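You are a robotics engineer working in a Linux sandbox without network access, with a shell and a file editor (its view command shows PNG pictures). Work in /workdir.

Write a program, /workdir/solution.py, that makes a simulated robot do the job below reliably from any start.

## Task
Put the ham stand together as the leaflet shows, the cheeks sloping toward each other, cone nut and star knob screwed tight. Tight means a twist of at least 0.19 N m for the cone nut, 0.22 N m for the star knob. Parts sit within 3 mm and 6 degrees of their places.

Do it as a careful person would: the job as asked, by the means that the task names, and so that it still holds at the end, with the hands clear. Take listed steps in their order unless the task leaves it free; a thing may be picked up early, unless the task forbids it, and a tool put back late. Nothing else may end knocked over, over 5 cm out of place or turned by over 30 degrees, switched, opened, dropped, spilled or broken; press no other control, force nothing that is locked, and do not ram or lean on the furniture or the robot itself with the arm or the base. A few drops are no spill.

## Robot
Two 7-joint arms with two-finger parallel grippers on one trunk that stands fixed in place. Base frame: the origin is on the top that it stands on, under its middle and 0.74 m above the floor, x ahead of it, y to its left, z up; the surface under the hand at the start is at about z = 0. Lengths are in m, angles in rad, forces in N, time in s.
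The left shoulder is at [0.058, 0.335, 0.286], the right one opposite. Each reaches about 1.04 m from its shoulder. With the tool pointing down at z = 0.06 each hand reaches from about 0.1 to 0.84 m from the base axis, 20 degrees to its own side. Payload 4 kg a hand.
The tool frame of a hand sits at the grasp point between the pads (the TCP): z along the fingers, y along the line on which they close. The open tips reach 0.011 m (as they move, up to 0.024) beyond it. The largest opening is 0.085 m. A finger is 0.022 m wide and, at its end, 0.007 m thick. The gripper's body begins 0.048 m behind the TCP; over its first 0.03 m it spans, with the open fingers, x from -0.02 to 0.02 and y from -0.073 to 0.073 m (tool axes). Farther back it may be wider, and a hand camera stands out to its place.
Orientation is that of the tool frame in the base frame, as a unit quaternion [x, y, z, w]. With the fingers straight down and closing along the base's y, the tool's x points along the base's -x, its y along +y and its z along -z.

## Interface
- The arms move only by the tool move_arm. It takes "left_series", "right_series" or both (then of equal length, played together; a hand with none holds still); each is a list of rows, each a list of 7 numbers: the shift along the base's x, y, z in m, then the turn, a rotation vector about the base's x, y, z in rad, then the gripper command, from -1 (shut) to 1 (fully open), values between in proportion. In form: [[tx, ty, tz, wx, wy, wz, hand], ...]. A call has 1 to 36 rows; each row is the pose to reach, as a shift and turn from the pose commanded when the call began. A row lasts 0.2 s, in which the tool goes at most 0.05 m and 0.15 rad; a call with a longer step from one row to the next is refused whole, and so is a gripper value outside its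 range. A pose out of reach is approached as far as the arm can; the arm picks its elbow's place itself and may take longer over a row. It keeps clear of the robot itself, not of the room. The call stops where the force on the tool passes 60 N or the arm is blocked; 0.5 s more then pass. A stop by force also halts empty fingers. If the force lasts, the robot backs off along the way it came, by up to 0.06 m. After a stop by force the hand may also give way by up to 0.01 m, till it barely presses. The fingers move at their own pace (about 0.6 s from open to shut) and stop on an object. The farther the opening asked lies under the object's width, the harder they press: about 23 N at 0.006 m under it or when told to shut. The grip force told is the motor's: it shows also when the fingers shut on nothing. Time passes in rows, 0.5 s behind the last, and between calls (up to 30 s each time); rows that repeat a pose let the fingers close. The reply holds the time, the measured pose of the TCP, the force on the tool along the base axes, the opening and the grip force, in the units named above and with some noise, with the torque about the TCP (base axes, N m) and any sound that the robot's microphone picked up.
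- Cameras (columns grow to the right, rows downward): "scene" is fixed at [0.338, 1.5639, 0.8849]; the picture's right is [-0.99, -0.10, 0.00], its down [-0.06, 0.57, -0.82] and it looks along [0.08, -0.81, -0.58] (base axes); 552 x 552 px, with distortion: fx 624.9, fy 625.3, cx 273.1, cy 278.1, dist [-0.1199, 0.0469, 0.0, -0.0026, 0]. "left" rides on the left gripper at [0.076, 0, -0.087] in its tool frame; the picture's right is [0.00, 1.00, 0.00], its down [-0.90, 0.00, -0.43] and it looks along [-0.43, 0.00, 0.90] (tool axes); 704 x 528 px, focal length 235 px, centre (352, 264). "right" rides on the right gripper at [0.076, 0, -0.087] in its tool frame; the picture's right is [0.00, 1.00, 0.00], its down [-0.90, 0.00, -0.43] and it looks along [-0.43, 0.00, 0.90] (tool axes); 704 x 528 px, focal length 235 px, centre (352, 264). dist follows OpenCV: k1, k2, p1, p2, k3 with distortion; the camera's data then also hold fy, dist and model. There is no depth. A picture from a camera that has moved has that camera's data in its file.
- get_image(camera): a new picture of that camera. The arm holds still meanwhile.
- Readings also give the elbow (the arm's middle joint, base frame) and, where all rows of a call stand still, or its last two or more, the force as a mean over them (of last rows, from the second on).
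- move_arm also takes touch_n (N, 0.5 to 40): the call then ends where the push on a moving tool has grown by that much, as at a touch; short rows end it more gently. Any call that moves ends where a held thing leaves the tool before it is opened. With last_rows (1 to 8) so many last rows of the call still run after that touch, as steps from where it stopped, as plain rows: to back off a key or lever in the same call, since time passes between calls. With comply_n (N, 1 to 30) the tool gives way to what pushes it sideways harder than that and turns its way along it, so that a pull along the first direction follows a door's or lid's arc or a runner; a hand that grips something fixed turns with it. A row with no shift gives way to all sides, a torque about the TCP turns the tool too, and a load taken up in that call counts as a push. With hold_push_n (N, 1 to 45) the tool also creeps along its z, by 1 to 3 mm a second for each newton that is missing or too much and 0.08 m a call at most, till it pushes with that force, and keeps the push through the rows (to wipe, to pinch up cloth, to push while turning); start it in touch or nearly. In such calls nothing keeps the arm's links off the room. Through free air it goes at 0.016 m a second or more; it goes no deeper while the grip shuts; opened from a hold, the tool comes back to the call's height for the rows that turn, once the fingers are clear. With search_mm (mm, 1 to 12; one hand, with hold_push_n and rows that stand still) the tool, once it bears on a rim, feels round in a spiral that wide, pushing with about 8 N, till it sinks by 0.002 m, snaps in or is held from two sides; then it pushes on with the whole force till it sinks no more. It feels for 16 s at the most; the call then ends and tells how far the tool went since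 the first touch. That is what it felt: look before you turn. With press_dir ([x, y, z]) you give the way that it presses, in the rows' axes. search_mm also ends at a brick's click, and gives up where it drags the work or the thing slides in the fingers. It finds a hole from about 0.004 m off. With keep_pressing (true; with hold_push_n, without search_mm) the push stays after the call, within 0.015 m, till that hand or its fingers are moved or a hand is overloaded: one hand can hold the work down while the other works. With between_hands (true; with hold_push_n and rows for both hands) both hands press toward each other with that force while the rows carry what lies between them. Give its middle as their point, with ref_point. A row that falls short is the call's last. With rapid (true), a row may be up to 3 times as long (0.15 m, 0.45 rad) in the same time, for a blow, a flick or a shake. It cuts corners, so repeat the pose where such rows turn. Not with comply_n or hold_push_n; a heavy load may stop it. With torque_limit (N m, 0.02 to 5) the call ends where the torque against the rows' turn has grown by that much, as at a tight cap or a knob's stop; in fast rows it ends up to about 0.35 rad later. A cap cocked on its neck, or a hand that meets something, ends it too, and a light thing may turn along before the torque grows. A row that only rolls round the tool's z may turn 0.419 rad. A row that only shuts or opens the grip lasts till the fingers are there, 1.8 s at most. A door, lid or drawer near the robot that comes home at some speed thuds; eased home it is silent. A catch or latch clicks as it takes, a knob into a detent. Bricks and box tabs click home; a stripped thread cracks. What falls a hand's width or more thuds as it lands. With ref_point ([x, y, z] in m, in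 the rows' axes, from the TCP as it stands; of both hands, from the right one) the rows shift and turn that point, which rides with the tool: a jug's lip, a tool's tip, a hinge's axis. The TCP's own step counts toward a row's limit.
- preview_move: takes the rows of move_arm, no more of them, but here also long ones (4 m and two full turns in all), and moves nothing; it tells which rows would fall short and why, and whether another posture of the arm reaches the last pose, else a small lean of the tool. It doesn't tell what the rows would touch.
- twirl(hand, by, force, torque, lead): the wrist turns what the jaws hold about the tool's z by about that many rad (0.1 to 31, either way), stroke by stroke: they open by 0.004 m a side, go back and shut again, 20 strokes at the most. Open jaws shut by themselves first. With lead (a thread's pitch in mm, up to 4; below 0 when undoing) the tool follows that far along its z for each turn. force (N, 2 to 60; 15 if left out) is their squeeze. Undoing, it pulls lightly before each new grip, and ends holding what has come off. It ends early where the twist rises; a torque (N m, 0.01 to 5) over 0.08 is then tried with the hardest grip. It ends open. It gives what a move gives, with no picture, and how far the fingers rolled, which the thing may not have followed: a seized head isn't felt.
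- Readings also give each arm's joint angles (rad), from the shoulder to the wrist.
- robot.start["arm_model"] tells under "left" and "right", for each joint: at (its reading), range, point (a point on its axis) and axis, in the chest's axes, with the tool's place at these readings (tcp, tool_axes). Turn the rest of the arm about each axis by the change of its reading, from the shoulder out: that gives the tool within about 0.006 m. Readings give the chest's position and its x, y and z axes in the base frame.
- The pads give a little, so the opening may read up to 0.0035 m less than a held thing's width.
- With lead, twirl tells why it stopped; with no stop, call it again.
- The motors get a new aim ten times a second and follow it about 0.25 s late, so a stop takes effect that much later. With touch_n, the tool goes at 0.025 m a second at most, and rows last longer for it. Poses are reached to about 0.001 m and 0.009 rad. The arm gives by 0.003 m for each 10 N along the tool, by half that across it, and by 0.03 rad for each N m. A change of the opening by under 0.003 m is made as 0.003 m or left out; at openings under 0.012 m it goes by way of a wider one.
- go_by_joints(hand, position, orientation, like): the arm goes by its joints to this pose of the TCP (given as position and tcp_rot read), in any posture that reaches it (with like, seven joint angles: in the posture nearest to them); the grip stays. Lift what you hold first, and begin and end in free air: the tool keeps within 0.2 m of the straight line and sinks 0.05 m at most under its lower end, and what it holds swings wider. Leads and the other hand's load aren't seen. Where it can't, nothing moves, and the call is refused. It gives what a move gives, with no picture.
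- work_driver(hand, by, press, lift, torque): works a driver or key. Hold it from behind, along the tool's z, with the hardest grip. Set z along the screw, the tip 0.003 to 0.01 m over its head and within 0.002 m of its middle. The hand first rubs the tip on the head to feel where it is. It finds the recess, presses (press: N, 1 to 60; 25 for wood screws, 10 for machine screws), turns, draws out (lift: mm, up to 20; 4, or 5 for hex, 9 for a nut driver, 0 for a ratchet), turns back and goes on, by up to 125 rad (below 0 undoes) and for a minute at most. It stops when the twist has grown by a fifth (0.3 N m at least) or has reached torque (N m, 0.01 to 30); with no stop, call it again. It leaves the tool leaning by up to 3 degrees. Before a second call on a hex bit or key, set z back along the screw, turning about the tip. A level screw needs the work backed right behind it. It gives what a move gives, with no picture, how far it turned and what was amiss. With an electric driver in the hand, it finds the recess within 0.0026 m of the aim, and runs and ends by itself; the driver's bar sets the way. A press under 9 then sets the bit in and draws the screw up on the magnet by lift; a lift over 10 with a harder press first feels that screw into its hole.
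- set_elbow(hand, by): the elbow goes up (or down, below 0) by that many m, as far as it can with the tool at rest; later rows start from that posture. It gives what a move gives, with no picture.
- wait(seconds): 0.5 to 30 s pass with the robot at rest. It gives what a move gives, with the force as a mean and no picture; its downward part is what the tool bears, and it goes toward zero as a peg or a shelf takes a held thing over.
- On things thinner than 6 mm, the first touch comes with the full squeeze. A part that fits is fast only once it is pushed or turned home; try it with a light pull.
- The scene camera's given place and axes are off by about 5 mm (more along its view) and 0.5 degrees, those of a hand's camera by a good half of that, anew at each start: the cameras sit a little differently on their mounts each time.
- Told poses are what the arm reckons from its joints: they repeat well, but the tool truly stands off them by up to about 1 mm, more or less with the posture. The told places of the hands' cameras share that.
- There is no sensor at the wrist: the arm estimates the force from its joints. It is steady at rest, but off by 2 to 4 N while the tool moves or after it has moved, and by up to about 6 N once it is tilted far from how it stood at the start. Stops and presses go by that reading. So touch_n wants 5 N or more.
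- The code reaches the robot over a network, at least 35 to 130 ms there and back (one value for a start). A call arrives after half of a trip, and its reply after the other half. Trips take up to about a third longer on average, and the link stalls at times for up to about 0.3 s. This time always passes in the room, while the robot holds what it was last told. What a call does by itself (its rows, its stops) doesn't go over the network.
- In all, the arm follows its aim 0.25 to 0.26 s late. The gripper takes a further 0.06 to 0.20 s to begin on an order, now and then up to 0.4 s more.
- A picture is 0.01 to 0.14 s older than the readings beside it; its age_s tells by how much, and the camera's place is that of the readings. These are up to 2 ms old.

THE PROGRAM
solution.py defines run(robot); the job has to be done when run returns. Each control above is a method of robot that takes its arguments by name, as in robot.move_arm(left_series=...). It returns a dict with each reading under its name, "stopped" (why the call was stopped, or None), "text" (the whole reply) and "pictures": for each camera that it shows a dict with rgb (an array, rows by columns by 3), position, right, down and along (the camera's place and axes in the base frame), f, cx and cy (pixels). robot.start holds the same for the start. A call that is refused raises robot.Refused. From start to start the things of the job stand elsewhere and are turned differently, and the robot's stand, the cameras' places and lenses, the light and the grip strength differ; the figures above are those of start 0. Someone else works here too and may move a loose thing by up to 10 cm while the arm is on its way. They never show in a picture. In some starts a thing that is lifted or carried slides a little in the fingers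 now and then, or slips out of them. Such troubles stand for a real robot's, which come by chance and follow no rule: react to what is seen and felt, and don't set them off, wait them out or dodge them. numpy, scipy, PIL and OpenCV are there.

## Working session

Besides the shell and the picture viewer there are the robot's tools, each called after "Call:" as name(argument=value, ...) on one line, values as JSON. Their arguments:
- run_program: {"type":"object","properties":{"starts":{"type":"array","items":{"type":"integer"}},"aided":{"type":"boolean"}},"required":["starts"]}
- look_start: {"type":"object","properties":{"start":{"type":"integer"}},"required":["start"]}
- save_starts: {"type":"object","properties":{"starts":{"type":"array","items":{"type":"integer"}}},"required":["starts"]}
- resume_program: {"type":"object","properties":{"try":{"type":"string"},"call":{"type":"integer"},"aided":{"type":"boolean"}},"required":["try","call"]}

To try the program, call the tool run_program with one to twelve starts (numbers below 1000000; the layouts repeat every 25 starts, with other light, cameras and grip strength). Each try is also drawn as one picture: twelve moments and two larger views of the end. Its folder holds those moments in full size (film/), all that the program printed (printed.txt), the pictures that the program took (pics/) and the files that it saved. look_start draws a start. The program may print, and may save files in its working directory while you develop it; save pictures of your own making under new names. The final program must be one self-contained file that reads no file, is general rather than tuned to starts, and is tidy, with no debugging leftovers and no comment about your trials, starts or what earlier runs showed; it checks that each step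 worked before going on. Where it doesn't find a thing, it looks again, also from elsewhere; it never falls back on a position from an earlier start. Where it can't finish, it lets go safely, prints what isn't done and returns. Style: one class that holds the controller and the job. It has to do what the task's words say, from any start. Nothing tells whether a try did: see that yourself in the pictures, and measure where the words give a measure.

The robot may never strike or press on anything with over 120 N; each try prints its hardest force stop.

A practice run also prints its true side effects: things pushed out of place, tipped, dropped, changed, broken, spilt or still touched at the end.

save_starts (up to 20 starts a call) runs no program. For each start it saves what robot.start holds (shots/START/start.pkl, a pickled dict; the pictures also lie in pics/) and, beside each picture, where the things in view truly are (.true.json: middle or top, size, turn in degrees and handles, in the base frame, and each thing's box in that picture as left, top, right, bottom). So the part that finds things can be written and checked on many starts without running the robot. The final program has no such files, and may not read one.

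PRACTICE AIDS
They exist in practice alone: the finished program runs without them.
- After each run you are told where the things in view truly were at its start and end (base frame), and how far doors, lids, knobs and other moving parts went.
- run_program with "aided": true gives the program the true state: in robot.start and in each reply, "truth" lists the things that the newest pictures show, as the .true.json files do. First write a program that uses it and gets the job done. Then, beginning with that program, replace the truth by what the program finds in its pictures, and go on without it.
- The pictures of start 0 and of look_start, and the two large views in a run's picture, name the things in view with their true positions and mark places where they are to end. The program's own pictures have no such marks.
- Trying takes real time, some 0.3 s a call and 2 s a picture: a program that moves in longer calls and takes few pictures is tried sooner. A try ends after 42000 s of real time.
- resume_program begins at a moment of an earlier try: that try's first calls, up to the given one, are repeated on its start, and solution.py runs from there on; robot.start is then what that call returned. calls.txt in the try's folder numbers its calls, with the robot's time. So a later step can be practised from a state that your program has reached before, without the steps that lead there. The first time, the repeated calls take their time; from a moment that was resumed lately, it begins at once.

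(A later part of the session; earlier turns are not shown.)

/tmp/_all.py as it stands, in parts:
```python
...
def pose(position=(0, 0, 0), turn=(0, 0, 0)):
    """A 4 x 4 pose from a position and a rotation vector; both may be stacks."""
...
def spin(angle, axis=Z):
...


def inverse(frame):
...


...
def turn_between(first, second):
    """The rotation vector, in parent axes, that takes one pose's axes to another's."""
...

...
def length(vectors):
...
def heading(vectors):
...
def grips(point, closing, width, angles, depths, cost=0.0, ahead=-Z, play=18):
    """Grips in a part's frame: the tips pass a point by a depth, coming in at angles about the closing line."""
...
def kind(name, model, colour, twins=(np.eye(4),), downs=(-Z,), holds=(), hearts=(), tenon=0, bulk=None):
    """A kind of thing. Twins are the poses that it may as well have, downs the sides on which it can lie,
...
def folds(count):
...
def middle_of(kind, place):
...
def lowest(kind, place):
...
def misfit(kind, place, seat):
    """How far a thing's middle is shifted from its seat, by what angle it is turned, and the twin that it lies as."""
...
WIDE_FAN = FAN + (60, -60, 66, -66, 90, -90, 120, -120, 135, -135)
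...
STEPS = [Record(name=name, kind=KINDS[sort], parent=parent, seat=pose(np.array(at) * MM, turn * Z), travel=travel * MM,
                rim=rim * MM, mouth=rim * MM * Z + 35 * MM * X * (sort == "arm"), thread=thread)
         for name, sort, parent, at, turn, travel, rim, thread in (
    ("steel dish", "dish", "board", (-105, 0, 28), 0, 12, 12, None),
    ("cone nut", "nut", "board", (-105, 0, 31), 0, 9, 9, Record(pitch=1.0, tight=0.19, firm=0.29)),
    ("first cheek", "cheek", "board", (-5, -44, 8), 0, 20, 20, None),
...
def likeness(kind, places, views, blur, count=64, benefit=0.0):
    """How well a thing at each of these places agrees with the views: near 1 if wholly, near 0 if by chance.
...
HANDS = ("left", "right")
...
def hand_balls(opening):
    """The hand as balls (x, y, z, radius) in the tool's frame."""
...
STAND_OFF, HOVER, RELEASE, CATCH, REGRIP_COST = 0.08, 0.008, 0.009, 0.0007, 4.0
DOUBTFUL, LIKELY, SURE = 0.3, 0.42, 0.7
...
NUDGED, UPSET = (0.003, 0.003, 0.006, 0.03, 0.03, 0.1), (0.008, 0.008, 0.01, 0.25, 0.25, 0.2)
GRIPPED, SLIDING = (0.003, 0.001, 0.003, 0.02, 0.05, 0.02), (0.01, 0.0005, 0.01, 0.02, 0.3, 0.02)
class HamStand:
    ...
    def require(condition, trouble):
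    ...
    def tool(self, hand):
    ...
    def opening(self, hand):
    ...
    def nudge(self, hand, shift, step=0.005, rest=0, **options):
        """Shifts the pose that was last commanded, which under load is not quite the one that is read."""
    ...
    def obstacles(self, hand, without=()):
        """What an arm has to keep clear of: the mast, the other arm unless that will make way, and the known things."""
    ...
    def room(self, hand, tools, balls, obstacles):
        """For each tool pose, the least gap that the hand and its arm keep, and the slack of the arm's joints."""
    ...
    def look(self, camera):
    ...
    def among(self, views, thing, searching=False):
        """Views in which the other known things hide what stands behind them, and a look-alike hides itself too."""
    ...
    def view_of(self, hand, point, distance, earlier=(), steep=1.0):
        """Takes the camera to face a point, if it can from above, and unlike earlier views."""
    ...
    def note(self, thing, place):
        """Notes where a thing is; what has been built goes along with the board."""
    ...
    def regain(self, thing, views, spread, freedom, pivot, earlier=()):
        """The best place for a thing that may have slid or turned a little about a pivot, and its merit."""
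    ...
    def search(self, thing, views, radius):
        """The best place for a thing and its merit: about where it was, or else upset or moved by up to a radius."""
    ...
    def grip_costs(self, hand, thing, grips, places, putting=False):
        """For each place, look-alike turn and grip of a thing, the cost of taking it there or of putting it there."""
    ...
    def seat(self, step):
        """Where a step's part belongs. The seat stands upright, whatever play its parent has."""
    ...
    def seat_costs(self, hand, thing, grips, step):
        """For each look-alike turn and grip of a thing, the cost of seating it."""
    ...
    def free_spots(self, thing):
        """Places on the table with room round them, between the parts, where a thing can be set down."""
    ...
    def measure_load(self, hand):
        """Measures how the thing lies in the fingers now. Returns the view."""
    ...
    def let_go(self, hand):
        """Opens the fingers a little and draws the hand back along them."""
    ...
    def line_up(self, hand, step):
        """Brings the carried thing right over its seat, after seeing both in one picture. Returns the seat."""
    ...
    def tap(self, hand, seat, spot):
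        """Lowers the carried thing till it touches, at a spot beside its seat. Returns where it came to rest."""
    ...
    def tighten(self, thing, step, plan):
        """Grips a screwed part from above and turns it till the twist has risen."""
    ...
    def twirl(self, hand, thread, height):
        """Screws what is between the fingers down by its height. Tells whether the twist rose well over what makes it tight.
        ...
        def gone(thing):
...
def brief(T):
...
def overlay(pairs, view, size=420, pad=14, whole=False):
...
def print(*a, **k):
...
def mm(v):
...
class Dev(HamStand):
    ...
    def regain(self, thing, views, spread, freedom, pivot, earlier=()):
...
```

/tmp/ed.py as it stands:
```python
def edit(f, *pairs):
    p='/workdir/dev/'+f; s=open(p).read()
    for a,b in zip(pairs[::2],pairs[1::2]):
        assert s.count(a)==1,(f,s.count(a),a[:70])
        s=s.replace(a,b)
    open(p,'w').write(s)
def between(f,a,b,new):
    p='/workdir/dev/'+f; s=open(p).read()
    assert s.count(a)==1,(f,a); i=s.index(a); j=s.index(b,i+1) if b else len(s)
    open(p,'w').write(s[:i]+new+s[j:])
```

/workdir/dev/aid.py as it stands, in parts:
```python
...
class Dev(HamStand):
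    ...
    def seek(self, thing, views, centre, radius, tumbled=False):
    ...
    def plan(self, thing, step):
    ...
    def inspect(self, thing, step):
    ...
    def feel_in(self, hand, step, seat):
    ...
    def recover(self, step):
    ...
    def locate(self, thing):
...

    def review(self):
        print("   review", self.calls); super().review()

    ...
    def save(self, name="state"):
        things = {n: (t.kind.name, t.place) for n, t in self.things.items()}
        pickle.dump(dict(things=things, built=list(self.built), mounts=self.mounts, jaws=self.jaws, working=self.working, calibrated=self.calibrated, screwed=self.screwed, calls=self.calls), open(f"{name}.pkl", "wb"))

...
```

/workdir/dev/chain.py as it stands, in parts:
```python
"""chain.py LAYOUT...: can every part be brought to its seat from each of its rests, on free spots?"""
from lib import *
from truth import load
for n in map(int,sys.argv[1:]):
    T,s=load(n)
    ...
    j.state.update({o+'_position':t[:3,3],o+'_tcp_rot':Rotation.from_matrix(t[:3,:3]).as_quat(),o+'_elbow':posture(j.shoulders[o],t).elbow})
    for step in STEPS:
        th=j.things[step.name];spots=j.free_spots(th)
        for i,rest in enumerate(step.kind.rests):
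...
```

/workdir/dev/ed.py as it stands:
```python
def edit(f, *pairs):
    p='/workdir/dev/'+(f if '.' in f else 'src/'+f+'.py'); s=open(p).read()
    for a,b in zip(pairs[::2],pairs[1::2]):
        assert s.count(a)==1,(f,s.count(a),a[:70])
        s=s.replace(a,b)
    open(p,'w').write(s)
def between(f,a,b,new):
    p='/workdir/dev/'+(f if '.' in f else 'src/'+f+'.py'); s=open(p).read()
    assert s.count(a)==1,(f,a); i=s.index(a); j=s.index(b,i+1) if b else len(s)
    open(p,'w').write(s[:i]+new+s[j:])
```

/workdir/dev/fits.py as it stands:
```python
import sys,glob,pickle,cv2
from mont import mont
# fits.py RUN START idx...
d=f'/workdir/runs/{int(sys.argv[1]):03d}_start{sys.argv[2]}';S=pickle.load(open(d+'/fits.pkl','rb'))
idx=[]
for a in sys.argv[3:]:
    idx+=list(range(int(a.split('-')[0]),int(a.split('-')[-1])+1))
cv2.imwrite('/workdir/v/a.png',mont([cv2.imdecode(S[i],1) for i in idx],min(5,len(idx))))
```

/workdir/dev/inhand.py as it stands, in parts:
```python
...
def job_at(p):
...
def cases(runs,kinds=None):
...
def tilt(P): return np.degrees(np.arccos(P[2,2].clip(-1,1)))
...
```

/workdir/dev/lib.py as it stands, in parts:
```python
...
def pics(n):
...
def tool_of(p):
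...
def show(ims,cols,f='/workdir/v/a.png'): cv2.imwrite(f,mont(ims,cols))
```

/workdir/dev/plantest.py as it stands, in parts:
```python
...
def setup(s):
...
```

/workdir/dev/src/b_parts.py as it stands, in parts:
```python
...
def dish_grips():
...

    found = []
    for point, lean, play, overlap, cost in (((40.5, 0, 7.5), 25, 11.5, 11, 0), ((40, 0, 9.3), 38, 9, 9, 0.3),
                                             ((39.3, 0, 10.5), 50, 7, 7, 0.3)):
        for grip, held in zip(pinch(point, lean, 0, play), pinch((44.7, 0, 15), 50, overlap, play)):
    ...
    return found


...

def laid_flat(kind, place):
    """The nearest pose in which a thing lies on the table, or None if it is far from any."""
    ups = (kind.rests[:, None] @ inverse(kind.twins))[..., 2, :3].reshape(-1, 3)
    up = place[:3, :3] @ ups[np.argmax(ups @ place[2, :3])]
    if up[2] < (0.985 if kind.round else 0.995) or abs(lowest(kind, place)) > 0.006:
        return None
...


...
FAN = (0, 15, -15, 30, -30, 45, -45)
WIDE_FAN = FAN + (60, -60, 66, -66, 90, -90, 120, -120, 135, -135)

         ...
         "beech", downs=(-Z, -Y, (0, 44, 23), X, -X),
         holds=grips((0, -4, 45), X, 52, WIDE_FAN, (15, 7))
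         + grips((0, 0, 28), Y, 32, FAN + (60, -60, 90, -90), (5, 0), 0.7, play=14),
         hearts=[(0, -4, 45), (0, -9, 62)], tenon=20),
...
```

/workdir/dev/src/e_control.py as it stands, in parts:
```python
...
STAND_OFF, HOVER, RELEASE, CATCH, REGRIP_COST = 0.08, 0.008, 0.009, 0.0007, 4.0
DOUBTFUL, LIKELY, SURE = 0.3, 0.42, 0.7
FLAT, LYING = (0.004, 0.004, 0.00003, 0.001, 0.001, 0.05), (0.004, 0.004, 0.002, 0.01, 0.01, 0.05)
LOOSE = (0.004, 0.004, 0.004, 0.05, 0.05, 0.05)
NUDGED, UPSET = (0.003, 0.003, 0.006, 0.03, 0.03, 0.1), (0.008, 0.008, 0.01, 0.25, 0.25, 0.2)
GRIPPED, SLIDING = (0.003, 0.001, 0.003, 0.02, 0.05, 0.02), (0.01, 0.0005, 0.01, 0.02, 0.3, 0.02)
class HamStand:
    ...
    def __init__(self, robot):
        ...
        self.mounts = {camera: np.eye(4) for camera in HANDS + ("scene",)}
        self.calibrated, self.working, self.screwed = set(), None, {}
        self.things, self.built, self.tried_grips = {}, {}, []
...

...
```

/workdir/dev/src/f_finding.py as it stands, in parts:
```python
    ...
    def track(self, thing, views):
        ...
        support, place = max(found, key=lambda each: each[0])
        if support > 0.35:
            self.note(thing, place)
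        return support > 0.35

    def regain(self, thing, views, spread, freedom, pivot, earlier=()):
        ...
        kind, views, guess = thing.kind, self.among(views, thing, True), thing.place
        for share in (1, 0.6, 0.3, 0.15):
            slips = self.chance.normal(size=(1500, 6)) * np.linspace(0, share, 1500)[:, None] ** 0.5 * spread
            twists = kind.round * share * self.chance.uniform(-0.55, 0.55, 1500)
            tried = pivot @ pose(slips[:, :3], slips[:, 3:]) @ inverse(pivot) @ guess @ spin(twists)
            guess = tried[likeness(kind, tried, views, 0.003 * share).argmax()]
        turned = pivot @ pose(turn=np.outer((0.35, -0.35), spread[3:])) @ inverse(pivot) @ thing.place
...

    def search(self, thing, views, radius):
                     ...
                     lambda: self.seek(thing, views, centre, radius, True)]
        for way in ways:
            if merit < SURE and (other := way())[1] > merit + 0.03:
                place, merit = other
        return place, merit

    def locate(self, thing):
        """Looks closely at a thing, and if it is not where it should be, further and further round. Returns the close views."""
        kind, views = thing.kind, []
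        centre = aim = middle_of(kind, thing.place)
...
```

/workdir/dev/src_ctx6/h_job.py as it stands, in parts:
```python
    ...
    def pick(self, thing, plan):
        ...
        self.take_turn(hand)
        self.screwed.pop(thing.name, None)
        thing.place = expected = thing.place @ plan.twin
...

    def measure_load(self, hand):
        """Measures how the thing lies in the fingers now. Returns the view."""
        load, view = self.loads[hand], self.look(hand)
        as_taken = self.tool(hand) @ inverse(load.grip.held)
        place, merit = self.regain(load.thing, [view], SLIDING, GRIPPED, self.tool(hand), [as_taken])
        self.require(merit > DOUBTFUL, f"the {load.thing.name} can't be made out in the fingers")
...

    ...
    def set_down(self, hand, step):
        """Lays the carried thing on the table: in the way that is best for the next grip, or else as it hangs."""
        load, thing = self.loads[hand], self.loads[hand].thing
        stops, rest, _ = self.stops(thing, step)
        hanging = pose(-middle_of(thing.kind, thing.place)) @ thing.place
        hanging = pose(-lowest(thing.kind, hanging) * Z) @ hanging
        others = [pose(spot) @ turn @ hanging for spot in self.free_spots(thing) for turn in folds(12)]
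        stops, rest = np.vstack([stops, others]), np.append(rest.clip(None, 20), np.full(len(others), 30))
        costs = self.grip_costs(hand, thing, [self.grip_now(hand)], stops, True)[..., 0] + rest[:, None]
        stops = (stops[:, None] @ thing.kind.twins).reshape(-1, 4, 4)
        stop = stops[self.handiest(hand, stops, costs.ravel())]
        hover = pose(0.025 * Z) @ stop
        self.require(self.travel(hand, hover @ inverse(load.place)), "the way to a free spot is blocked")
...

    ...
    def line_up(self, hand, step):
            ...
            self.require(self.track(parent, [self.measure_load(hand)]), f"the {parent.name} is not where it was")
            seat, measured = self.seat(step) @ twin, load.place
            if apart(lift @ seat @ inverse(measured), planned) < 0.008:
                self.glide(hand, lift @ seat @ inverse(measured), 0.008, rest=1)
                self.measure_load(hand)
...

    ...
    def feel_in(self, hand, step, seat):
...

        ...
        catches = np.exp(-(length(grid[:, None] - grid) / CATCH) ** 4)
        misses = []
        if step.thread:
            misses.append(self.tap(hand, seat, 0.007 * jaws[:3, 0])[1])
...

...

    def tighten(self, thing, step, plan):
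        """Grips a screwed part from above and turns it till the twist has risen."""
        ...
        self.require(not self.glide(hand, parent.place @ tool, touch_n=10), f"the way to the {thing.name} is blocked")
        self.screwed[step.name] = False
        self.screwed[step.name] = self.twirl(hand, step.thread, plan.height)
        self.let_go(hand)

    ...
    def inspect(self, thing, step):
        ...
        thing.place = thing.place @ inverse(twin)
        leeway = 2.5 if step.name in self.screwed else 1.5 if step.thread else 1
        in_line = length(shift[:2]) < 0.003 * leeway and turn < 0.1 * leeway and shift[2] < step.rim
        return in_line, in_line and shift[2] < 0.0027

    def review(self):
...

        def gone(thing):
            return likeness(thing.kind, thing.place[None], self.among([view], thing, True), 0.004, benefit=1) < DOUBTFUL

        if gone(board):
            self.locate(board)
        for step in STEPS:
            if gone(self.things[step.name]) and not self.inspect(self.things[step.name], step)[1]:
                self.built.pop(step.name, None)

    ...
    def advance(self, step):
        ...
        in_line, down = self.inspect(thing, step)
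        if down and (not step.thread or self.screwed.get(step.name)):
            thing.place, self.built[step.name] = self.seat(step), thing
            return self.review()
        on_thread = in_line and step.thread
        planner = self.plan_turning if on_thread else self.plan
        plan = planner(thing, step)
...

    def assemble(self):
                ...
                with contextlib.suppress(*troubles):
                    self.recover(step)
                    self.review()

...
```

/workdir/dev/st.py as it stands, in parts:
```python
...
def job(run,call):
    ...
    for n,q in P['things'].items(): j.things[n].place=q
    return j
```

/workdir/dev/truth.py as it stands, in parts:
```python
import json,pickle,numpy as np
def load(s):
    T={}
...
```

```bash
cd /workdir/dev; python3 - <<'E'
from ed import *
edit('b_parts','60, -60, 66, -66,','60, -60,','''holds=grips((0, -4, 45), X, 52, WIDE_FAN, (15, 7))
''','''holds=grips((0, -4, 45), X, 52, WIDE_FAN, (15, 7)) + grips((0, -8, 50), X, 52, (72,), (7, 3))
''')
s=open('chain.py').read()
a,b=s.split("    for step in STEPS:\n")
a=a.replace("for n in map(int,sys.argv[1:]):","def setup(n):")
open('chain.py','w').write(a+"    return j\nif __name__=='__main__':\n  for n in map(int,sys.argv[1:]):\n    j=setup(n);rng=np.random.default_rng(0);out=[]\n    for step in STEPS:\n"+b)
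E
python3 - <<'E'
from chain import *
for n in (2,6,12,0):
    j=setup(n)
    for step in STEPS[:5 if n else 7]:
        th=j.things[step.name];th.place=j.seat(step);j.built[step.name]=th
    step=STEPS[5 if n else 7];th=j.things[step.name];k=th.kind
    G=[g for g in k.grips if g.width<.02] if n else k.grips
    c=np.min([j.seat_costs(h,th,G,step).min(axis=0) for h in HANDS],axis=0)
    print(n,brief(j.seat(step)),[(g.tool[:3,2].round(1).tolist(),round(x,1)) for g,x in zip(G,c) if np.isfinite(x)][:8])
    P=np.array([pose(s)@t@k.rests[1] for t in folds(12) for s in j.free_spots(th)[:3]])
    c=np.min([j.grip_costs(h,th,G,P).min(axis=(0,1)) for h in HANDS],axis=0)
    print('   pick',{tuple(g.tool[:3,2].round(1).tolist()) for g,x in zip(G,c) if np.isfinite(x)})
    if n:
      T=j.seat(step)@k.twins[:,None]@np.array([g.held for g in G]);h=j.working;gaps,slack=j.room(h,T,hand_balls(.027),j.obstacles(h,[th.name]))
      print('   ',(gaps[0]*1000).round(0),slack[0].round(1))
E
```

```text
2 [ 0.4313 -0.0953  0.176 ] z[0. 0. 1.] yaw 135.00 []
   pick {(0.3, -1.0, 0.0), (-0.5, 0.9, 0.0), (0.0, 1.0, 0.0), (0.7, 0.7, 0.0), (-0.3, -1.0, 0.0), (0.5, -0.9, 0.0), (-0.5, -0.9, 0.0), (-0.7, -0.7, 0.0), (0.0, -1.0, 0.0), (0.5, 0.9, 0.0), (0.7, -0.7, 0.0), (-0.3, 1.0, 0.0), (-0.7, 0.7, 0.0), (0.3, 1.0, 0.0)}
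    [-50. -50. -33. -33. -39. -39.  -8.  -8.  -6.  -6. -15. -15.   8.   8.   2.   2.   5.   5. -20. -20.   5.   5.  -8.  -8.   6.   6. -15. -15.] [-3.9 -3.9 -3.4 -3.4 -4.1 -4.1 -2.3 -2.3 -3.8 -3.8 -1.3 -1.3 -3.3 -3.3 -1.8 -1.8 -0.2 -0.2 -3.5 -3.5  1.1  1.1 -1.5 -1.5  1.6  1.6  0.2  0.2]
6 [ 0.4755 -0.2101  0.176 ] z[0. 0. 1.] yaw 134.00 []
   pick {(0.3, -1.0, 0.0), (-0.5, 0.9, 0.0), (0.0, 1.0, 0.0), (0.7, 0.7, 0.0), (-0.3, -1.0, 0.0), (0.5, -0.9, 0.0), (-0.5, -0.9, 0.0), (-0.7, -0.7, 0.0), (0.0, -1.0, 0.0), (0.5, 0.9, 0.0), (0.7, -0.7, 0.0), (-0.3, 1.0, 0.0), (-0.7, 0.7, 0.0), (0.3, 1.0, 0.0)}
    [-35. -35.  -3.  -3. -50. -50.  -8.  -8. -39. -39. -15. -15. -13. -13. -21. -21. -18. -18.  -6.  -6.   4.   4. -34. -34.   8.   8. -15. -15.] [-3.4 -3.4 -2.2 -2.2 -3.9 -3.9 -1.3 -1.3 -4.1 -4.1 -0.4 -0.4 -3.8 -3.8 -0.3 -0.3  1.1  1.1 -1.9 -1.9  1.6  1.6 -3.7 -3.7  1.1  1.1 -1.6 -1.6]
12 [ 0.4368 -0.2529  0.176 ] z[0. 0. 1.] yaw 133.00 []
   pick {(0.3, -1.0, 0.0), (-0.5, 0.9, 0.0), (0.0, 1.0, 0.0), (0.7, 0.7, 0.0), (-0.3, -1.0, 0.0), (0.5, -0.9, 0.0), (-0.5, -0.9, 0.0), (-0.7, -0.7, 0.0), (0.0, -1.0, 0.0), (0.5, 0.9, 0.0), (0.7, -0.7, 0.0), (-0.3, 1.0, 0.0), (-0.7, 0.7, 0.0), (0.3, 1.0, 0.0)}
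    [  2.   2.  -3.  -3.   9.   9.  -8.  -8.   8.   8. -15. -15.   8.   8. -24. -24. -18. -18. -13. -13.   8.   8. -51. -51.   8.   8. -15. -15.] [-2.2 -2.2 -1.4 -1.4 -2.8 -2.8 -0.7 -0.7 -3.1 -3.1 -0.  -0.  -2.9 -2.9 -0.5 -0.5  1.4  1.4 -2.3 -2.3  1.6  1.6 -3.3 -3.3  1.1  1.1 -2.7 -2.7]
0 [0.3998 0.3342 0.178 ] z[0. 0. 1.] yaw -134.00 [([0.0, 0.0, -1.0], np.float64(1.8)), ([0.0, 0.0, -1.0], np.float64(1.8)), ([0.0, 0.0, -1.0], np.float64(2.1)), ([0.0, 0.0, -1.0], np.float64(2.1)), ([0.0, 0.3, -1.0], np.float64(1.3)), ([0.0, 0.3, -1.0], np.float64(3.2)), ([0.0, 0.3, -1.0], np.float64(1.2)), ([0.0, 0.3, -1.0], np.float64(3.2))]
   pick {(0.9, 0.0, -0.5), (0.9, 0.0, 0.5), (-0.7, 0.0, 0.7), (1.0, 0.0, -0.0), (-1.0, 0.0, -0.0), (0.7, 0.0, 0.7), (-0.9, 0.0, -0.5), (-0.9, 0.0, 0.5)}
```

```bash
cd /workdir/dev; cat > ih.py <<'E'
"""ih.py RUNS [kinds]: in-hand fits of saved runs again, from the place believed then; prints error statistics"""
from inhand import *
import collections
runs=[(int(d.split('/')[-1][:3]),int(d.split('start')[1])) for r in sys.argv[1].split(',') for d in sorted(glob.glob(f'/workdir/runs/{r}*'))]
D=collections.defaultdict(list);ims=[]
for r,p,n,t in cases(runs,sys.argv[2].split(',') if len(sys.argv)>2 else None):
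    if r==(25,134) and p['call']>615: continue
    j=job_at(p);th=j.things[n];v=view_of(p)
    place,merit=j.regain(th,[v],SLIDING,GRIPPED,tool_of(p))
    e=middle_of(th.kind,place)-t['centre'];D[th.kind.name].append((merit,length(e[:2])*1000,e[2]*1000,abs(tilt(place)-t['tilt'])))
    if length(e[:2])>.0045 or abs(e[2])>.006 or merit<.4:
        print(len(ims),r,p['call'],n,f"m{merit:.2f} fit {tilt(place):.1f} true {t['tilt']}",mm(e),'prior',mm(middle_of(th.kind,th.place)-t['centre']))
        im=overlay([(th.kind.model,place)],v,300,25);cv2.putText(im,str(len(ims)),(3,14),0,.5,(0,255,255),1);ims.append(im)
for k,d in D.items(): print(k,len(d),*[f"{nm}{np.percentile(c,[2,50,98]).round(2)}" for nm,c in zip(('merit','xy','z','tilt'),np.transpose(d))])
if ims: show(ims[:15],5)
E
python3 - <<'E'
from ed import *
edit('f_finding','for share in (1, 0.6, 0.3, 0.15):','for share in (4, 1, 0.5, 0.25, 0.12):',
'twists = kind.round * share * self.chance.uniform(-0.55, 0.55, 1500)','twists = kind.round * share * self.chance.uniform(-0.55, 0.55, 1500)',
'likeness(kind, tried, views, 0.003 * share)','likeness(kind, tried, views, 0.003 * min(share, 1))')
E
rm -f ../v/a.png; (OMP_NUM_THREADS=1 python3 ih.py 025 cheek,post > /tmp/o1.txt 2>&1 &); OMP_NUM_THREADS=1 python3 ih.py 025 knob,hoof,dish; sleep 20; cat /tmp/o1.txt
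```

```text
0 (25, 126) 110 steel dish m0.63 fit 0.3 true 2 [-1.1 -6.0 -4.3] prior [-0.4 -4.8 -2.8]
1 (25, 131) 975 star knob m0.37 fit 179.7 true 180 [0.3 -0.3 -0.1] prior [0.0 -0.8 -0.1]
2 (25, 133) 80 steel dish m0.70 fit 1.9 true 3 [1.4 -7.4 -5.2] prior [1.7 0.5 4.3]
3 (25, 135) 683 hoof rest m0.38 fit 6.3 true 2 [1.5 1.8 -0.5] prior [0.8 -0.4 -1.0]
4 (25, 135) 689 hoof rest m0.32 fit 6.2 true 7 [0.6 -0.5 -2.3] prior [1.9 -0.7 -3.7]
dish 44 merit[0.47 0.7  0.84] xy[0.39 1.41 6.32] z[-4.53 -0.4   0.96] tilt[0.08 0.33 1.21]
knob 75 merit[0.47 0.73 0.85] xy[0.28 0.98 2.03] z[-2.48 -1.   -0.02] tilt[0.07 0.43 3.02]
hoof 45 merit[0.38 0.51 0.6 ] xy[0.4  1.05 2.84] z[-2.23 -1.03  2.02] tilt[0.08 0.33 2.91]
0 (25, 131) 268 first cheek m0.42 fit 4.5 true 11 [2.2 4.8 22.3] prior [1.3 3.0 24.6]
1 (25, 131) 272 first cheek m0.41 fit 0.3 true 10 [6.9 0.7 20.8] prior [6.5 0.3 21.3]
2 (25, 131) 276 first cheek m0.53 fit 0.5 true 13 [5.4 1.1 17.4] prior [5.5 0.9 17.6]
3 (25, 131) 278 first cheek m0.59 fit 1.8 true 11 [3.7 1.4 6.7] prior [6.7 -0.7 19.1]
4 (25, 131) 283 first cheek m0.54 fit 1.4 true 9 [4.1 1.6 13.3] prior [4.2 1.8 14.0]
5 (25, 131) 285 first cheek m0.49 fit 1.1 true 9 [4.8 2.4 14.9] prior [4.8 2.0 14.0]
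6 (25, 131) 359 first cheek m0.58 fit 8.8 true 18 [5.6 2.2 24.1] prior [9.0 -2.9 24.8]
7 (25, 131) 363 first cheek m0.46 fit 0.3 true 10 [9.1 -1.8 23.7] prior [9.1 -2.1 23.0]
cheek 101 merit[0.46 0.94 1.07] xy[0.16 1.02 5.98] z[-1.26 -0.39 22.3 ] tilt[0.04 0.3  9.68]
post 40 merit[0.51 0.66 0.88] xy[0.4  1.69 3.07] z[-5.09 -2.77 -0.54] tilt[0.07 0.49 1.4 ]
```

```bash
cd /workdir/dev; rm -f ../v/a.png; python3 fits.py 25 131 59-63 65 66 68-70
```

```text
(no output)
```

View /workdir/v/a.png

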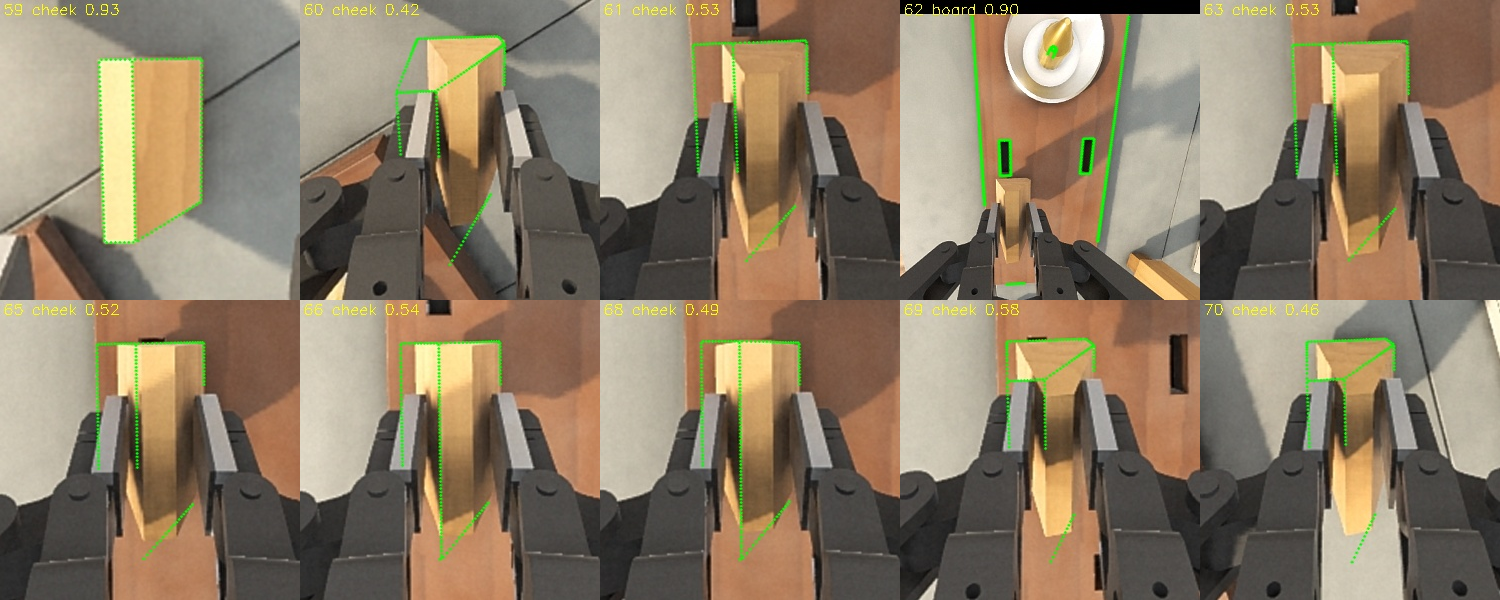

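```bash
cd /workdir/dev; python3 - <<'E'
from ed import *
edit('f_finding','for share in (4, 1, 0.5, 0.25, 0.12):','for share in (1, 0.6, 0.3, 0.15):','0.003 * min(share, 1))','0.003 * share)')
edit('b_parts','(5, 0), 0.7, play=14)','(5, 0), 2, play=14)')
E
rm -f ../v/a.png; OMP_NUM_THREADS=1 python3 ih.py 024,025 dish; grep -h -A14 "===== steel dish" ../runs/025_start133/log.txt | cut -c1-150 | tail -8;  grep -c "lower" ../runs/02[45]*/log.txt | tr '\n' ' '; sed -n '/===== steel dish/,/===== cone/p' ../runs/025_start135/log.txt | grep "TROUBLE\|inhand\|plan\|\[[0-9]*\] " | cut -c1-190
```

```text
0 (24, 129) 101 steel dish m0.24 fit 0.5 true 23 [-2.5 1.3 -15.7] prior [0.2 -0.0 -16.6]
1 (25, 126) 110 steel dish m0.59 fit 0.4 true 2 [-1.0 -5.7 -4.1] prior [-0.4 -4.8 -2.8]
2 (25, 133) 80 steel dish m0.70 fit 2.4 true 3 [1.2 -5.1 -3.9] prior [1.7 0.5 4.3]
dish 77 merit[0.47 0.73 0.84] xy[0.29 1.25 4.45] z[-3.99 -0.51  0.71] tilt[0.03 0.34 1.32]
    track steel dish 0.81/1 moved [0.8 2.3 0.0] [-0.   0.  -0.1] err [0.7 3.4 0.1] tilt 0/0 dyaw 0 #25
    inhand steel dish merit 0.69 moved [-2.4 -3.1 8.7] 2.5deg err [1.2 -4.7 -3.7] tilt 3/3 dyaw 0 #26 0.4s
    inhand steel dish merit 0.70 moved [1.0 -2.2 -4.1] 2.1deg err [0.1 0.3 -1.6] tilt 2/2 dyaw 0 #27 0.5s
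    track board 0.92/1 moved [0.2 0.3 -0.6] [ 0.3  0.1 -0.2] err [0.7 1.3 0.2] tilt 0/0 dyaw 0 #28
    inhand steel dish merit 0.74 moved [0.2 -0.4 -2.0] 0.3deg err [1.0 1.8 -1.4] tilt 1/1 dyaw 0 #29 0.4s
    inhand steel dish merit 0.73 moved [0.3 -0.3 -0.3] 0.2deg err [1.1 1.7 -1.3] tilt 0/0 dyaw 0 #30 0.5s
    track board 0.91/1 moved [-0.2 0.2 -0.2] [0. 0. 0.] err [0.5 1.5 -0.0] tilt 0/0 dyaw 0 #31
    inhand steel dish merit 0.78 moved [-0.1 0.2 -0.3] 0.2deg err [1.7 2.0 -0.5] tilt 0/0 dyaw 0 #32 0.7s
../runs/024_start107/log.txt:34 ../runs/024_start111/log.txt:4 ../runs/024_start115/log.txt:13 ../runs/024_start122/log.txt:12 ../runs/024_start124/log.txt:14 ../runs/024_start125/log.txt:16 ../runs/024_start129/log.txt:10 ../runs/024_start146/log.txt:4 ../runs/025_start126/log.txt:10 ../runs/025_start127/log.txt:12 ../runs/025_start128/log.txt:0 ../runs/025_start131/log.txt:31 ../runs/025_start133/log.txt:10 ../runs/025_start134/log.txt:44 ../runs/025_start135/log.txt:12 ../runs/025_start136/log.txt:13 ../runs/025_start139/log.txt:36 ../runs/025_start145/log.txt:16 ../runs/025_start171/log.txt:9    plan steel dish right cost 2.21 direct True grip [57.8 0.0 26.0] z[-0.77  0.   -0.64] w0.0035 lean 50 0.0s
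  [106] move_arm {} [760.7 -449.3 51.5] F [3.4, -1.7, 0.6] T [0.03, 0.35, -0.36] w 0.0 18.9 stopped in row 5 (right hand): the held thing left the tool; the commanded pose is now the measure
!! TROUBLE 106 RuntimeError: the steel dish slipped out of the fingers
   plan steel dish right cost 2.37 direct True grip [57.8 0.0 26.0] z[-0.77  0.   -0.64] w0.0035 lean 50 0.0s
  [135] move_arm {} [758.1 -452.4 64.9] F [1.4, -3.6, 0.8] T [0.11, 0.37, -0.06] w 0.0 18.1 stopped in row 7 (right hand): the held thing left the tool; the commanded pose is now the measure
!! TROUBLE 135 RuntimeError: the steel dish slipped out of the fingers
   plan steel dish right cost 2.21 direct True grip [57.8 0.0 26.0] z[-0.77  0.   -0.64] w0.0035 lean 50 0.1s
  [166] move_arm {} [753.7 -461.9 54.1] F [1.9, 0.7, -0.4] T [-0.25, 0.29, -0.27] w 0.0 18.7 stopped in row 5 (right hand): the held thing left the tool; the commanded pose is now the measur
!! TROUBLE 166 RuntimeError: the steel dish slipped out of the fingers
   plan steel dish right cost 2.40 direct True grip [54.9 0.0 28.4] z[-0.62  0.   -0.79] w0.0035 lean 38 0.0s
    inhand steel dish merit 0.74 moved [-0.2 0.6 1.2] 1.7deg err [-1.6 -0.3 -0.5] tilt 11/10 dyaw 0 #37 0.5s
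    inhand steel dish merit 0.74 moved [-0.2 -0.2 0.9] 0.5deg err [-0.5 -0.8 -0.1] tilt 0/0 dyaw 0 #38 0.5s
    inhand steel dish merit 0.75 moved [-0.1 -0.0 -0.0] 0.2deg err [-1.3 -0.0 -0.0] tilt 0/0 dyaw 0 #40 1.0s
    inhand steel dish merit 0.70 moved [-0.0 -0.5 0.0] 0.4deg err [-1.1 0.1 0.1] tilt 1/1 dyaw 0 #41 0.5s
```

View /workdir/v/a.png

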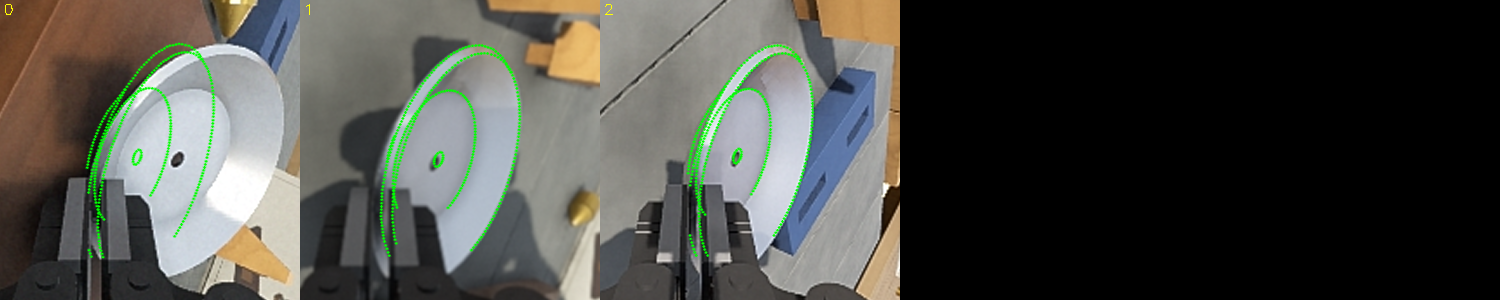

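```bash
cd /workdir/runs; python3 - <<'E'
import re,glob,collections
D=collections.defaultdict(lambda:[0,0,0,0])
for f in sorted(glob.glob('02[045]_*/log.txt')):
    L=open(f).read().split('\n')
    for i,l in enumerate(L):
        m=re.match(r'   plan (.*?) (left|right) cost ([\d.]+) direct (\w+) grip \[(.*?)\] z(\[.*?\]) w([\d.]+) lean (\d+)',l)
        if not m: continue
        j=i+1
        while j<len(L) and not L[j].startswith(('   plan','   locate')): j+=1
        seg='\n'.join(L[i+1:j])
        if 'track' not in seg or 'not where it was seen' in seg: continue
        k=(m[1].split()[-1],round(float(m[7])*1000),int(m[8])//10*10 if 'dish' in m[1] else 0)
        D[k][0]+=1
        if 'slipped out' in seg: D[k][1 if 'inhand' not in seg.split('slipped out')[0] else 2]+=1
        elif 'TROUBLE' in seg: D[k][3]+=1
for k in sorted(D): print(k,'picks,slip at lift,slip later,other',D[k])
E
grep -h "TROUBLE" 02[45]*/log.txt | sed 's/.*Error: //' | sort | uniq -c | sort -rn
```

```text
('arm', 18, 0) picks,slip at lift,slip later,other [7, 0, 0, 7]
('arm', 19, 0) picks,slip at lift,slip later,other [1, 0, 0, 0]
('arm', 36, 0) picks,slip at lift,slip later,other [46, 2, 0, 14]
('arm', 67, 0) picks,slip at lift,slip later,other [2, 1, 0, 0]
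('cheek', 17, 0) picks,slip at lift,slip later,other [1, 0, 0, 0]
('cheek', 32, 0) picks,slip at lift,slip later,other [14, 1, 1, 7]
('cheek', 52, 0) picks,slip at lift,slip later,other [58, 0, 3, 7]
('dish', 4, 20) picks,slip at lift,slip later,other [1, 0, 0, 0]
('dish', 4, 30) picks,slip at lift,slip later,other [6, 0, 0, 0]
('dish', 4, 50) picks,slip at lift,slip later,other [19, 3, 0, 0]
('knob', 37, 0) picks,slip at lift,slip later,other [2, 0, 0, 0]
('knob', 38, 0) picks,slip at lift,slip later,other [15, 1, 0, 0]
('knob', 41, 0) picks,slip at lift,slip later,other [21, 0, 1, 5]
('nut', 26, 0) picks,slip at lift,slip later,other [31, 1, 0, 1]
('nut', 32, 0) picks,slip at lift,slip later,other [1, 0, 1, 0]
('nut', 40, 0) picks,slip at lift,slip later,other [15, 2, 0, 1]
('post', 36, 0) picks,slip at lift,slip later,other [21, 0, 1, 1]
('rest', 18, 0) picks,slip at lift,slip later,other [11, 1, 0, 2]
('rest', 62, 0) picks,slip at lift,slip later,other [16, 0, 0, 0]
     35 no hand can get at the second cheek
     16 no hand can get at the steel dish
     14 the post is not where it was
      4 the cone nut slipped out of the fingers
      3 the steel dish slipped out of the fingers
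      3 the post was not found
      3 the arm slipped out of the fingers
      2 the steel dish is out of reach
      2 the star knob slipped out of the fingers
      2 the star knob did not go in
      2 the second cheek slipped out of the fingers
      2 the hoof rest doesn't go in
      1 there is no way to put the first cheek there
      1 the way to the cone nut is blocked
      1 the star knob doesn't go in
      1 the star knob can't be made out in the fingers
      1 the post slipped out of the fingers
      1 the post can't be made out in the fingers
      1 the hoof rest slipped out of the fingers
      1 the first cheek doesn't go in
      1 the cone nut doesn't stay still in the fingers
      1 no hand can get at the arm
```

```bash
cd /workdir/dev; cat > gone.py <<'E'
from inhand import *
import collections
D=collections.defaultdict(list)
for d in sorted(glob.glob('/workdir/runs/02[45]*')):
    r=(int(d.split('/')[-1][:3]),int(d.split('start')[1]))
    if r[1] in (127,128,134,171,111,146): continue
    P=pics(r);log=open(d+'/log.txt').read()
    for m in re.finditer(r'inspect (.*?) True True.*\n   review (\d+)',log):
        p=[p for p in P if p['call']>int(m[2])][0];j=job_at(p);v=view_of(p);k=[s.name for s in STEPS].index(m[1])
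        def val(th,place): return [likeness(th.kind,place[None],j.among([v],th,True),b,benefit=1)[0] for b in(.004,.002,.001)]
        for i,s in enumerate(STEPS):
            th=j.things[s.name]
            D[th.kind.name,'built' if i<=k else 'loose'].append(val(th,th.place))
            if i>k and s.parent in ['board']+[x.name for x in STEPS[:k+1]] and (s.kind.name!='nut'): D[th.kind.name,'absent'].append(val(th,j.seat(s)))
        b=j.things['board'];D['board','built'].append(val(b,b.place));D['board','absent'].append(val(b,pose((.008,.008,0))@b.place))
for k in sorted(D): print(k,len(D[k]),*[np.percentile(c,[0,5,50,95,100]).round(2) for c in np.transpose(D[k])])
E
python3 gone.py
```

```text
('arm', 'absent') 13 [0.29 0.34 0.42 0.51 0.54] [0.23 0.28 0.35 0.44 0.48] [0.2  0.24 0.3  0.39 0.43]
('arm', 'built') 37 [0.76 0.78 0.83 0.88 0.88] [0.71 0.76 0.8  0.85 0.86] [0.65 0.72 0.76 0.82 0.83]
('arm', 'loose') 65 [0.69 0.76 0.82 0.86 0.88] [0.63 0.71 0.79 0.85 0.87] [0.59 0.66 0.76 0.83 0.85]
('board', 'absent') 102 [0.61 0.63 0.76 0.84 0.85] [0.57 0.58 0.71 0.81 0.82] [0.54 0.56 0.66 0.79 0.8 ]
('board', 'built') 102 [0.87 0.88 0.91 0.93 0.93] [0.84 0.86 0.89 0.92 0.93] [0.82 0.84 0.87 0.91 0.92]
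('cheek', 'absent') 65 [0.3  0.32 0.39 0.41 0.48] [0.25 0.26 0.34 0.37 0.43] [0.22 0.22 0.3  0.34 0.39]
('cheek', 'built') 139 [0.67 0.71 0.82 0.89 0.9 ] [0.63 0.68 0.79 0.87 0.88] [0.59 0.66 0.76 0.85 0.86]
('cheek', 'loose') 65 [0.68 0.71 0.77 0.84 0.87] [0.62 0.66 0.76 0.82 0.86] [0.57 0.63 0.76 0.8  0.86]
('dish', 'built') 102 [0.67 0.68 0.71 0.82 0.84] [0.64 0.65 0.69 0.79 0.82] [0.6  0.61 0.66 0.77 0.79]
('hoof', 'absent') 25 [0.28 0.28 0.32 0.36 0.36] [0.2  0.21 0.25 0.28 0.29] [0.16 0.16 0.2  0.23 0.24]
('hoof', 'built') 12 [0.67 0.68 0.7  0.74 0.74] [0.61 0.63 0.66 0.71 0.71] [0.54 0.57 0.61 0.66 0.68]
('hoof', 'loose') 90 [0.53 0.56 0.66 0.76 0.79] [0.47 0.5  0.62 0.76 0.79] [0.41 0.45 0.58 0.76 0.79]
('knob', 'absent') 13 [0.33 0.34 0.39 0.55 0.73] [0.25 0.25 0.29 0.5  0.73] [0.2  0.2  0.23 0.47 0.73]
('knob', 'built') 24 [0.53 0.62 0.7  0.81 0.84] [0.48 0.55 0.65 0.79 0.8 ] [0.44 0.48 0.59 0.74 0.79]
('knob', 'loose') 78 [0.61 0.65 0.76 0.81 0.84] [0.53 0.59 0.73 0.78 0.84] [0.48 0.55 0.7  0.76 0.83]
('nut', 'built') 89 [0.69 0.71 0.77 0.82 0.87] [0.64 0.67 0.74 0.8  0.86] [0.59 0.63 0.71 0.79 0.85]
('nut', 'loose') 13 [0.71 0.71 0.76 0.81 0.82] [0.66 0.67 0.76 0.77 0.79] [0.63 0.63 0.73 0.76 0.77]
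('post', 'absent') 52 [0.2  0.21 0.29 0.39 0.4 ] [0.16 0.17 0.23 0.34 0.37] [0.15 0.15 0.2  0.31 0.36]
('post', 'built') 50 [0.64 0.72 0.83 0.89 0.89] [0.58 0.7  0.8  0.88 0.88] [0.54 0.68 0.78 0.86 0.88]
('post', 'loose') 52 [0.21 0.26 0.82 0.88 0.89] [0.19 0.22 0.77 0.85 0.88] [0.17 0.21 0.76 0.83 0.87]
```

```bash
cd /workdir/dev; python3 - <<'E'
from ed import *
edit('b_parts','''(((40.5, 0, 7.5), 25, 11.5, 11, 0), ((40, 0, 9.3), 38, 9, 9, 0.3),
                                             ((39.3, 0, 10.5), 50, 7, 7, 0.3))''','''(((40.5, 0, 7.5), 25, 11.5, 11, 0), ((40, 0, 9.3), 38, 9, 9, 0),
                                             ((39.3, 0, 10.5), 50, 7, 7, 0.6))''',
'''def laid_flat(kind, place):
    """The nearest pose in which a thing lies on the table, or None if it is far from any."""
    ups = (kind.rests[:, None] @ inverse(kind.twins))[..., 2, :3].reshape(-1, 3)
    up = place[:3, :3] @ ups[np.argmax(ups @ place[2, :3])]
''','''def upper_side(kind, place):
    """The direction that would point up if a thing settled on the nearest of its sides."""
    ups = (kind.rests[:, None] @ inverse(kind.twins))[..., 2, :3].reshape(-1, 3)
    return place[:3, :3] @ ups[np.argmax(ups @ place[2, :3])]


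def laid_flat(kind, place):
    """The nearest pose in which a thing lies on the table, or None if it is far from any."""
    up = upper_side(kind, place)
''')
edit('e_control','DOUBTFUL, LIKELY, SURE = 0.3, 0.42, 0.7','DOUBTFUL, LIKELY, PLAIN, SURE = 0.3, 0.42, 0.55, 0.7',
'NUDGED, UPSET = (0.003, 0.003, 0.006, 0.03, 0.03, 0.1)','NUDGED, UPSET = (0.006, 0.006, 0.006, 0.03, 0.03, 0.1)',
'self.calibrated, self.working, self.screwed = set(), None, {}','self.calibrated, self.working, self.threads = set(), None, {}')
edit('f_finding','''        if support > 0.35:
            self.note(thing, place)
        return support > 0.35''','''        if support > LIKELY:
            self.note(thing, place)
        return support > LIKELY''',
'''        for way in ways:
            if merit < SURE and (other := way())[1] > merit + 0.03:
                place, merit = other
        return place, merit
''','''        for way in ways:
            if merit < SURE:
                other, its_merit = way()
                its_merit -= 0.06 * length(upper_side(thing.kind, other) - Z)
                if its_merit > merit + 0.03:
                    place, merit = other, its_merit
        return place, merit
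''')
edit('h_job','self.screwed.pop(thing.name, None)','self.threads.pop(thing.name, None)',
'''        load, view = self.loads[hand], self.look(hand)
''','''        load, view = self.loads[hand], self.look(hand)
        self.require(self.opening(hand) > load.width - 0.006, f"the {load.thing.name} has slid in the fingers")
''',
'''        """Lays the carried thing on the table: in the way that is best for the next grip, or else as it hangs."""
        load, thing = self.loads[hand], self.loads[hand].thing
        stops, rest, _ = self.stops(thing, step)
        hanging = pose(-middle_of(thing.kind, thing.place)) @ thing.place
        hanging = pose(-lowest(thing.kind, hanging) * Z) @ hanging
        others = [pose(spot) @ turn @ hanging for spot in self.free_spots(thing) for turn in folds(12)]
        stops, rest = np.vstack([stops, others]), np.append(rest.clip(None, 20), np.full(len(others), 30))
''','''        """Lays the carried thing on the table: in the way that is best for the next grip, or else tipped on to another side."""
        load, thing = self.loads[hand], self.loads[hand].thing
        stops, rest, _ = self.stops(thing, step)
        rest = rest.clip(None, 70) - rest.min(initial=70)
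        for tip, cost in ((0.6, 30), (-0.6, 30), (0, 35)):
            tipped = spin(tip, self.tool(hand)[:3, 0]) @ pose(-middle_of(thing.kind, thing.place)) @ thing.place
            tipped = pose(-lowest(thing.kind, tipped) * Z) @ tipped
            others = [pose(spot) @ turn @ tipped for spot in self.free_spots(thing) for turn in folds(12)]
            stops, rest = np.vstack([stops, others]), np.append(rest, np.full(len(others), cost))
''',
'hover = pose(0.025 * Z) @ stop','hover = pose(0.03 * Z) @ stop',
'''            seat, measured = self.seat(step) @ twin, load.place
''','''            seat, measured = self.seat(step) @ twin, load.place
            seat = seat @ spin(thing.kind.round * turn_between(seat, thing.place)[2])
''')
between('h_job','''        misses = []
        if step.thread:''','''    def tighten(''','''        misses, drop = [], 0.0015 if step.thread else 0.004
        for count in range(24):
            beside = step.thread and not count
            aside, height = self.tap(hand, seat, 0.007 * jaws[:3, 0] if beside else spots[np.argmax(catches @ belief)])
            if not beside and (height < step.rim - 0.008 or misses and height < np.median(misses) - drop):
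                return
            self.require(count or height < step.travel + 0.007, f"the {step.name} touches something above its seat")
            misses.append(height)
            belief *= 1 - 0.9 * np.exp(-(length(spots - aside) / CATCH) ** 4)
            self.nudge(hand, max(0.005, step.rim + 0.002 - height) * Z)
        raise RuntimeError(f"the {step.name} doesn't go in")

    def insert(self, hand, step):
        """Puts the carried thing into its seat and lets go once it is seen there.

        A screwed part is let go as soon as it has dropped on to its thread: lifted again, it would take its bolt along.
        """
        thing = self.loads[hand].thing
        seat = self.line_up(hand, step)
        self.feel_in(hand, step, seat)
        if step.thread:
            self.threads[step.name] = "started"
        else:
            if (thing.place - seat)[2, 3] > 0.002:
                self.nudge(hand, -((thing.place - seat)[2, 3] + 0.004) * Z, 0.001, touch_n=12)
            with contextlib.suppress(RuntimeError):
                self.measure_load(hand)
            shift, turn = misfit(thing.kind, thing.place, seat)[:2]
            self.require(length(shift[:2]) < 0.008 and turn < 0.25 and shift[2] < step.rim - 0.004,
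                         f"the {thing.name} did not go in")
        self.let_go(hand)

''')
edit('h_job','''        self.screwed[step.name] = False
        self.screwed[step.name] = self.twirl(hand, step.thread, plan.height)
''','''        self.threads[step.name] = "started"
        self.threads[step.name] = "tight" if self.twirl(hand, step.thread, plan.height) else "turned in vain"
''',
'''        leeway = 2.5 if step.name in self.screwed else 1.5 if step.thread else 1
        in_line = length(shift[:2]) < 0.003 * leeway and turn < 0.1 * leeway and shift[2] < step.rim
        return in_line, in_line and shift[2] < 0.0027
''','''        leeway = 2.5 if step.thread or step.name in self.built else 1
        in_line = length(shift[:2]) < 0.003 * leeway and turn < 0.1 * leeway and shift[2] < step.rim + 0.003
        return in_line, in_line and shift[2] < (0.0045 if step.name in self.built else 0.0027)
''',
'''    def review(self):
        """Looks over the work, and finds anew whatever is no longer where it was."""''','''    def review(self, doubted=()):
        """Looks over the work, and finds anew what is doubted and whatever is no longer where it was."""''',
'''        def gone(thing):
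            return likeness(thing.kind, thing.place[None], self.among([view], thing, True), 0.004, benefit=1) < DOUBTFUL

        if gone(board):
            self.locate(board)
        for step in STEPS:
            if gone(self.things[step.name]) and not self.inspect(self.things[step.name], step)[1]:
''','''        def gone(thing, least):
            views = self.among([view], thing, True)
            return thing.name in doubted or likeness(thing.kind, thing.place[None], views, 0.002, benefit=1) < least

        if gone(board, 0.8):
            self.locate(board)
        for step in STEPS:
            if gone(self.things[step.name], PLAIN) and not self.inspect(self.things[step.name], step)[1]:
''',
'''        if down and (not step.thread or self.screwed.get(step.name)):
            thing.place, self.built[step.name] = self.seat(step), thing
            return self.review()
        on_thread = in_line and step.thread
''','''        if down and (not step.thread or self.threads.get(step.name) == "tight"):
            seat = self.seat(step)
            thing.place = seat @ spin(thing.kind.round * turn_between(seat, thing.place)[2])
            self.built[step.name] = thing
            return self.review()
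        on_thread = step.thread and (down or in_line and self.threads.get(step.name) != "turned in vain")
''',
'''                    self.recover(step)
                    self.review()''','''                    self.recover(step)
                    self.review(("board", step.parent))''')
edit('aid.py','screwed=self.screwed','threads=self.threads','''    def review(self):
        print("   review", self.calls); super().review()''','''    def review(self, *a):
        print("   review", self.calls); super().review(*a)''')
E
grep -n screwed src/*.py | grep self; python3 - <<'E'
from inhand import *
r=(25,171);P=pics(r)
for c in (600,640,680):
    p=[p for p in P if p['call']>=c][0];j=job_at(p);v=view_of(p);b=j.things['board']
    t=[t for t in p['truth'] if 'board' in t['name']][0]
    print(p['call'],likeness(b.kind,b.place[None],j.among([v],b,True),.002,benefit=1),mm(middle_of(b.kind,b.place)-t['centre']))
    place,m=j.search(b,[v],.12);print('   ',m,mm(middle_of(b.kind,place)-t['centre']),np.degrees(heading(place[:3,0])),t['yaw'])
r=(25,127);P=pics(r);sv=[p for p in P if p['call']<70][:9];print([p['call'] for p in sv])
p=[p for p in P if p['call']>sv[-1]['call']][0];j=job_at(p);V=[view_of(q,{h:p['mount'] for h in HANDS}) for q in sv];th=j.things.pop('second cheek')
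for k in range(3):
    place,m=j.seek(th,V,j.things['board'].place[:3,3],.8);print(m,mm(place[:3,3]-j.things['first cheek'].place[:3,3]))
E
```

```text
603 [0.516] [0.1 -15.1 0.6]
    0.7462577689019579 [0.4 0.3 0.0] -154.0487293716076 -154.0
642 [0.5345] [0.1 -15.1 0.6]
    0.7306234916514054 [0.4 0.4 0.4] -154.0412995080548 -154.0
685 [0.5479] [0.1 -15.1 0.6]
    0.743545134154995 [-0.4 -0.3 0.6] -154.01588545380517 -154.0
[13, 17, 20, 24, 28, 32, 40, 48, 57]
0.6201902921618682 [417.4 -174.0 -0.6]
0.6204273000328242 [417.4 -174.0 -0.6]
0.6207240159196874 [417.4 -174.0 -0.6]
```

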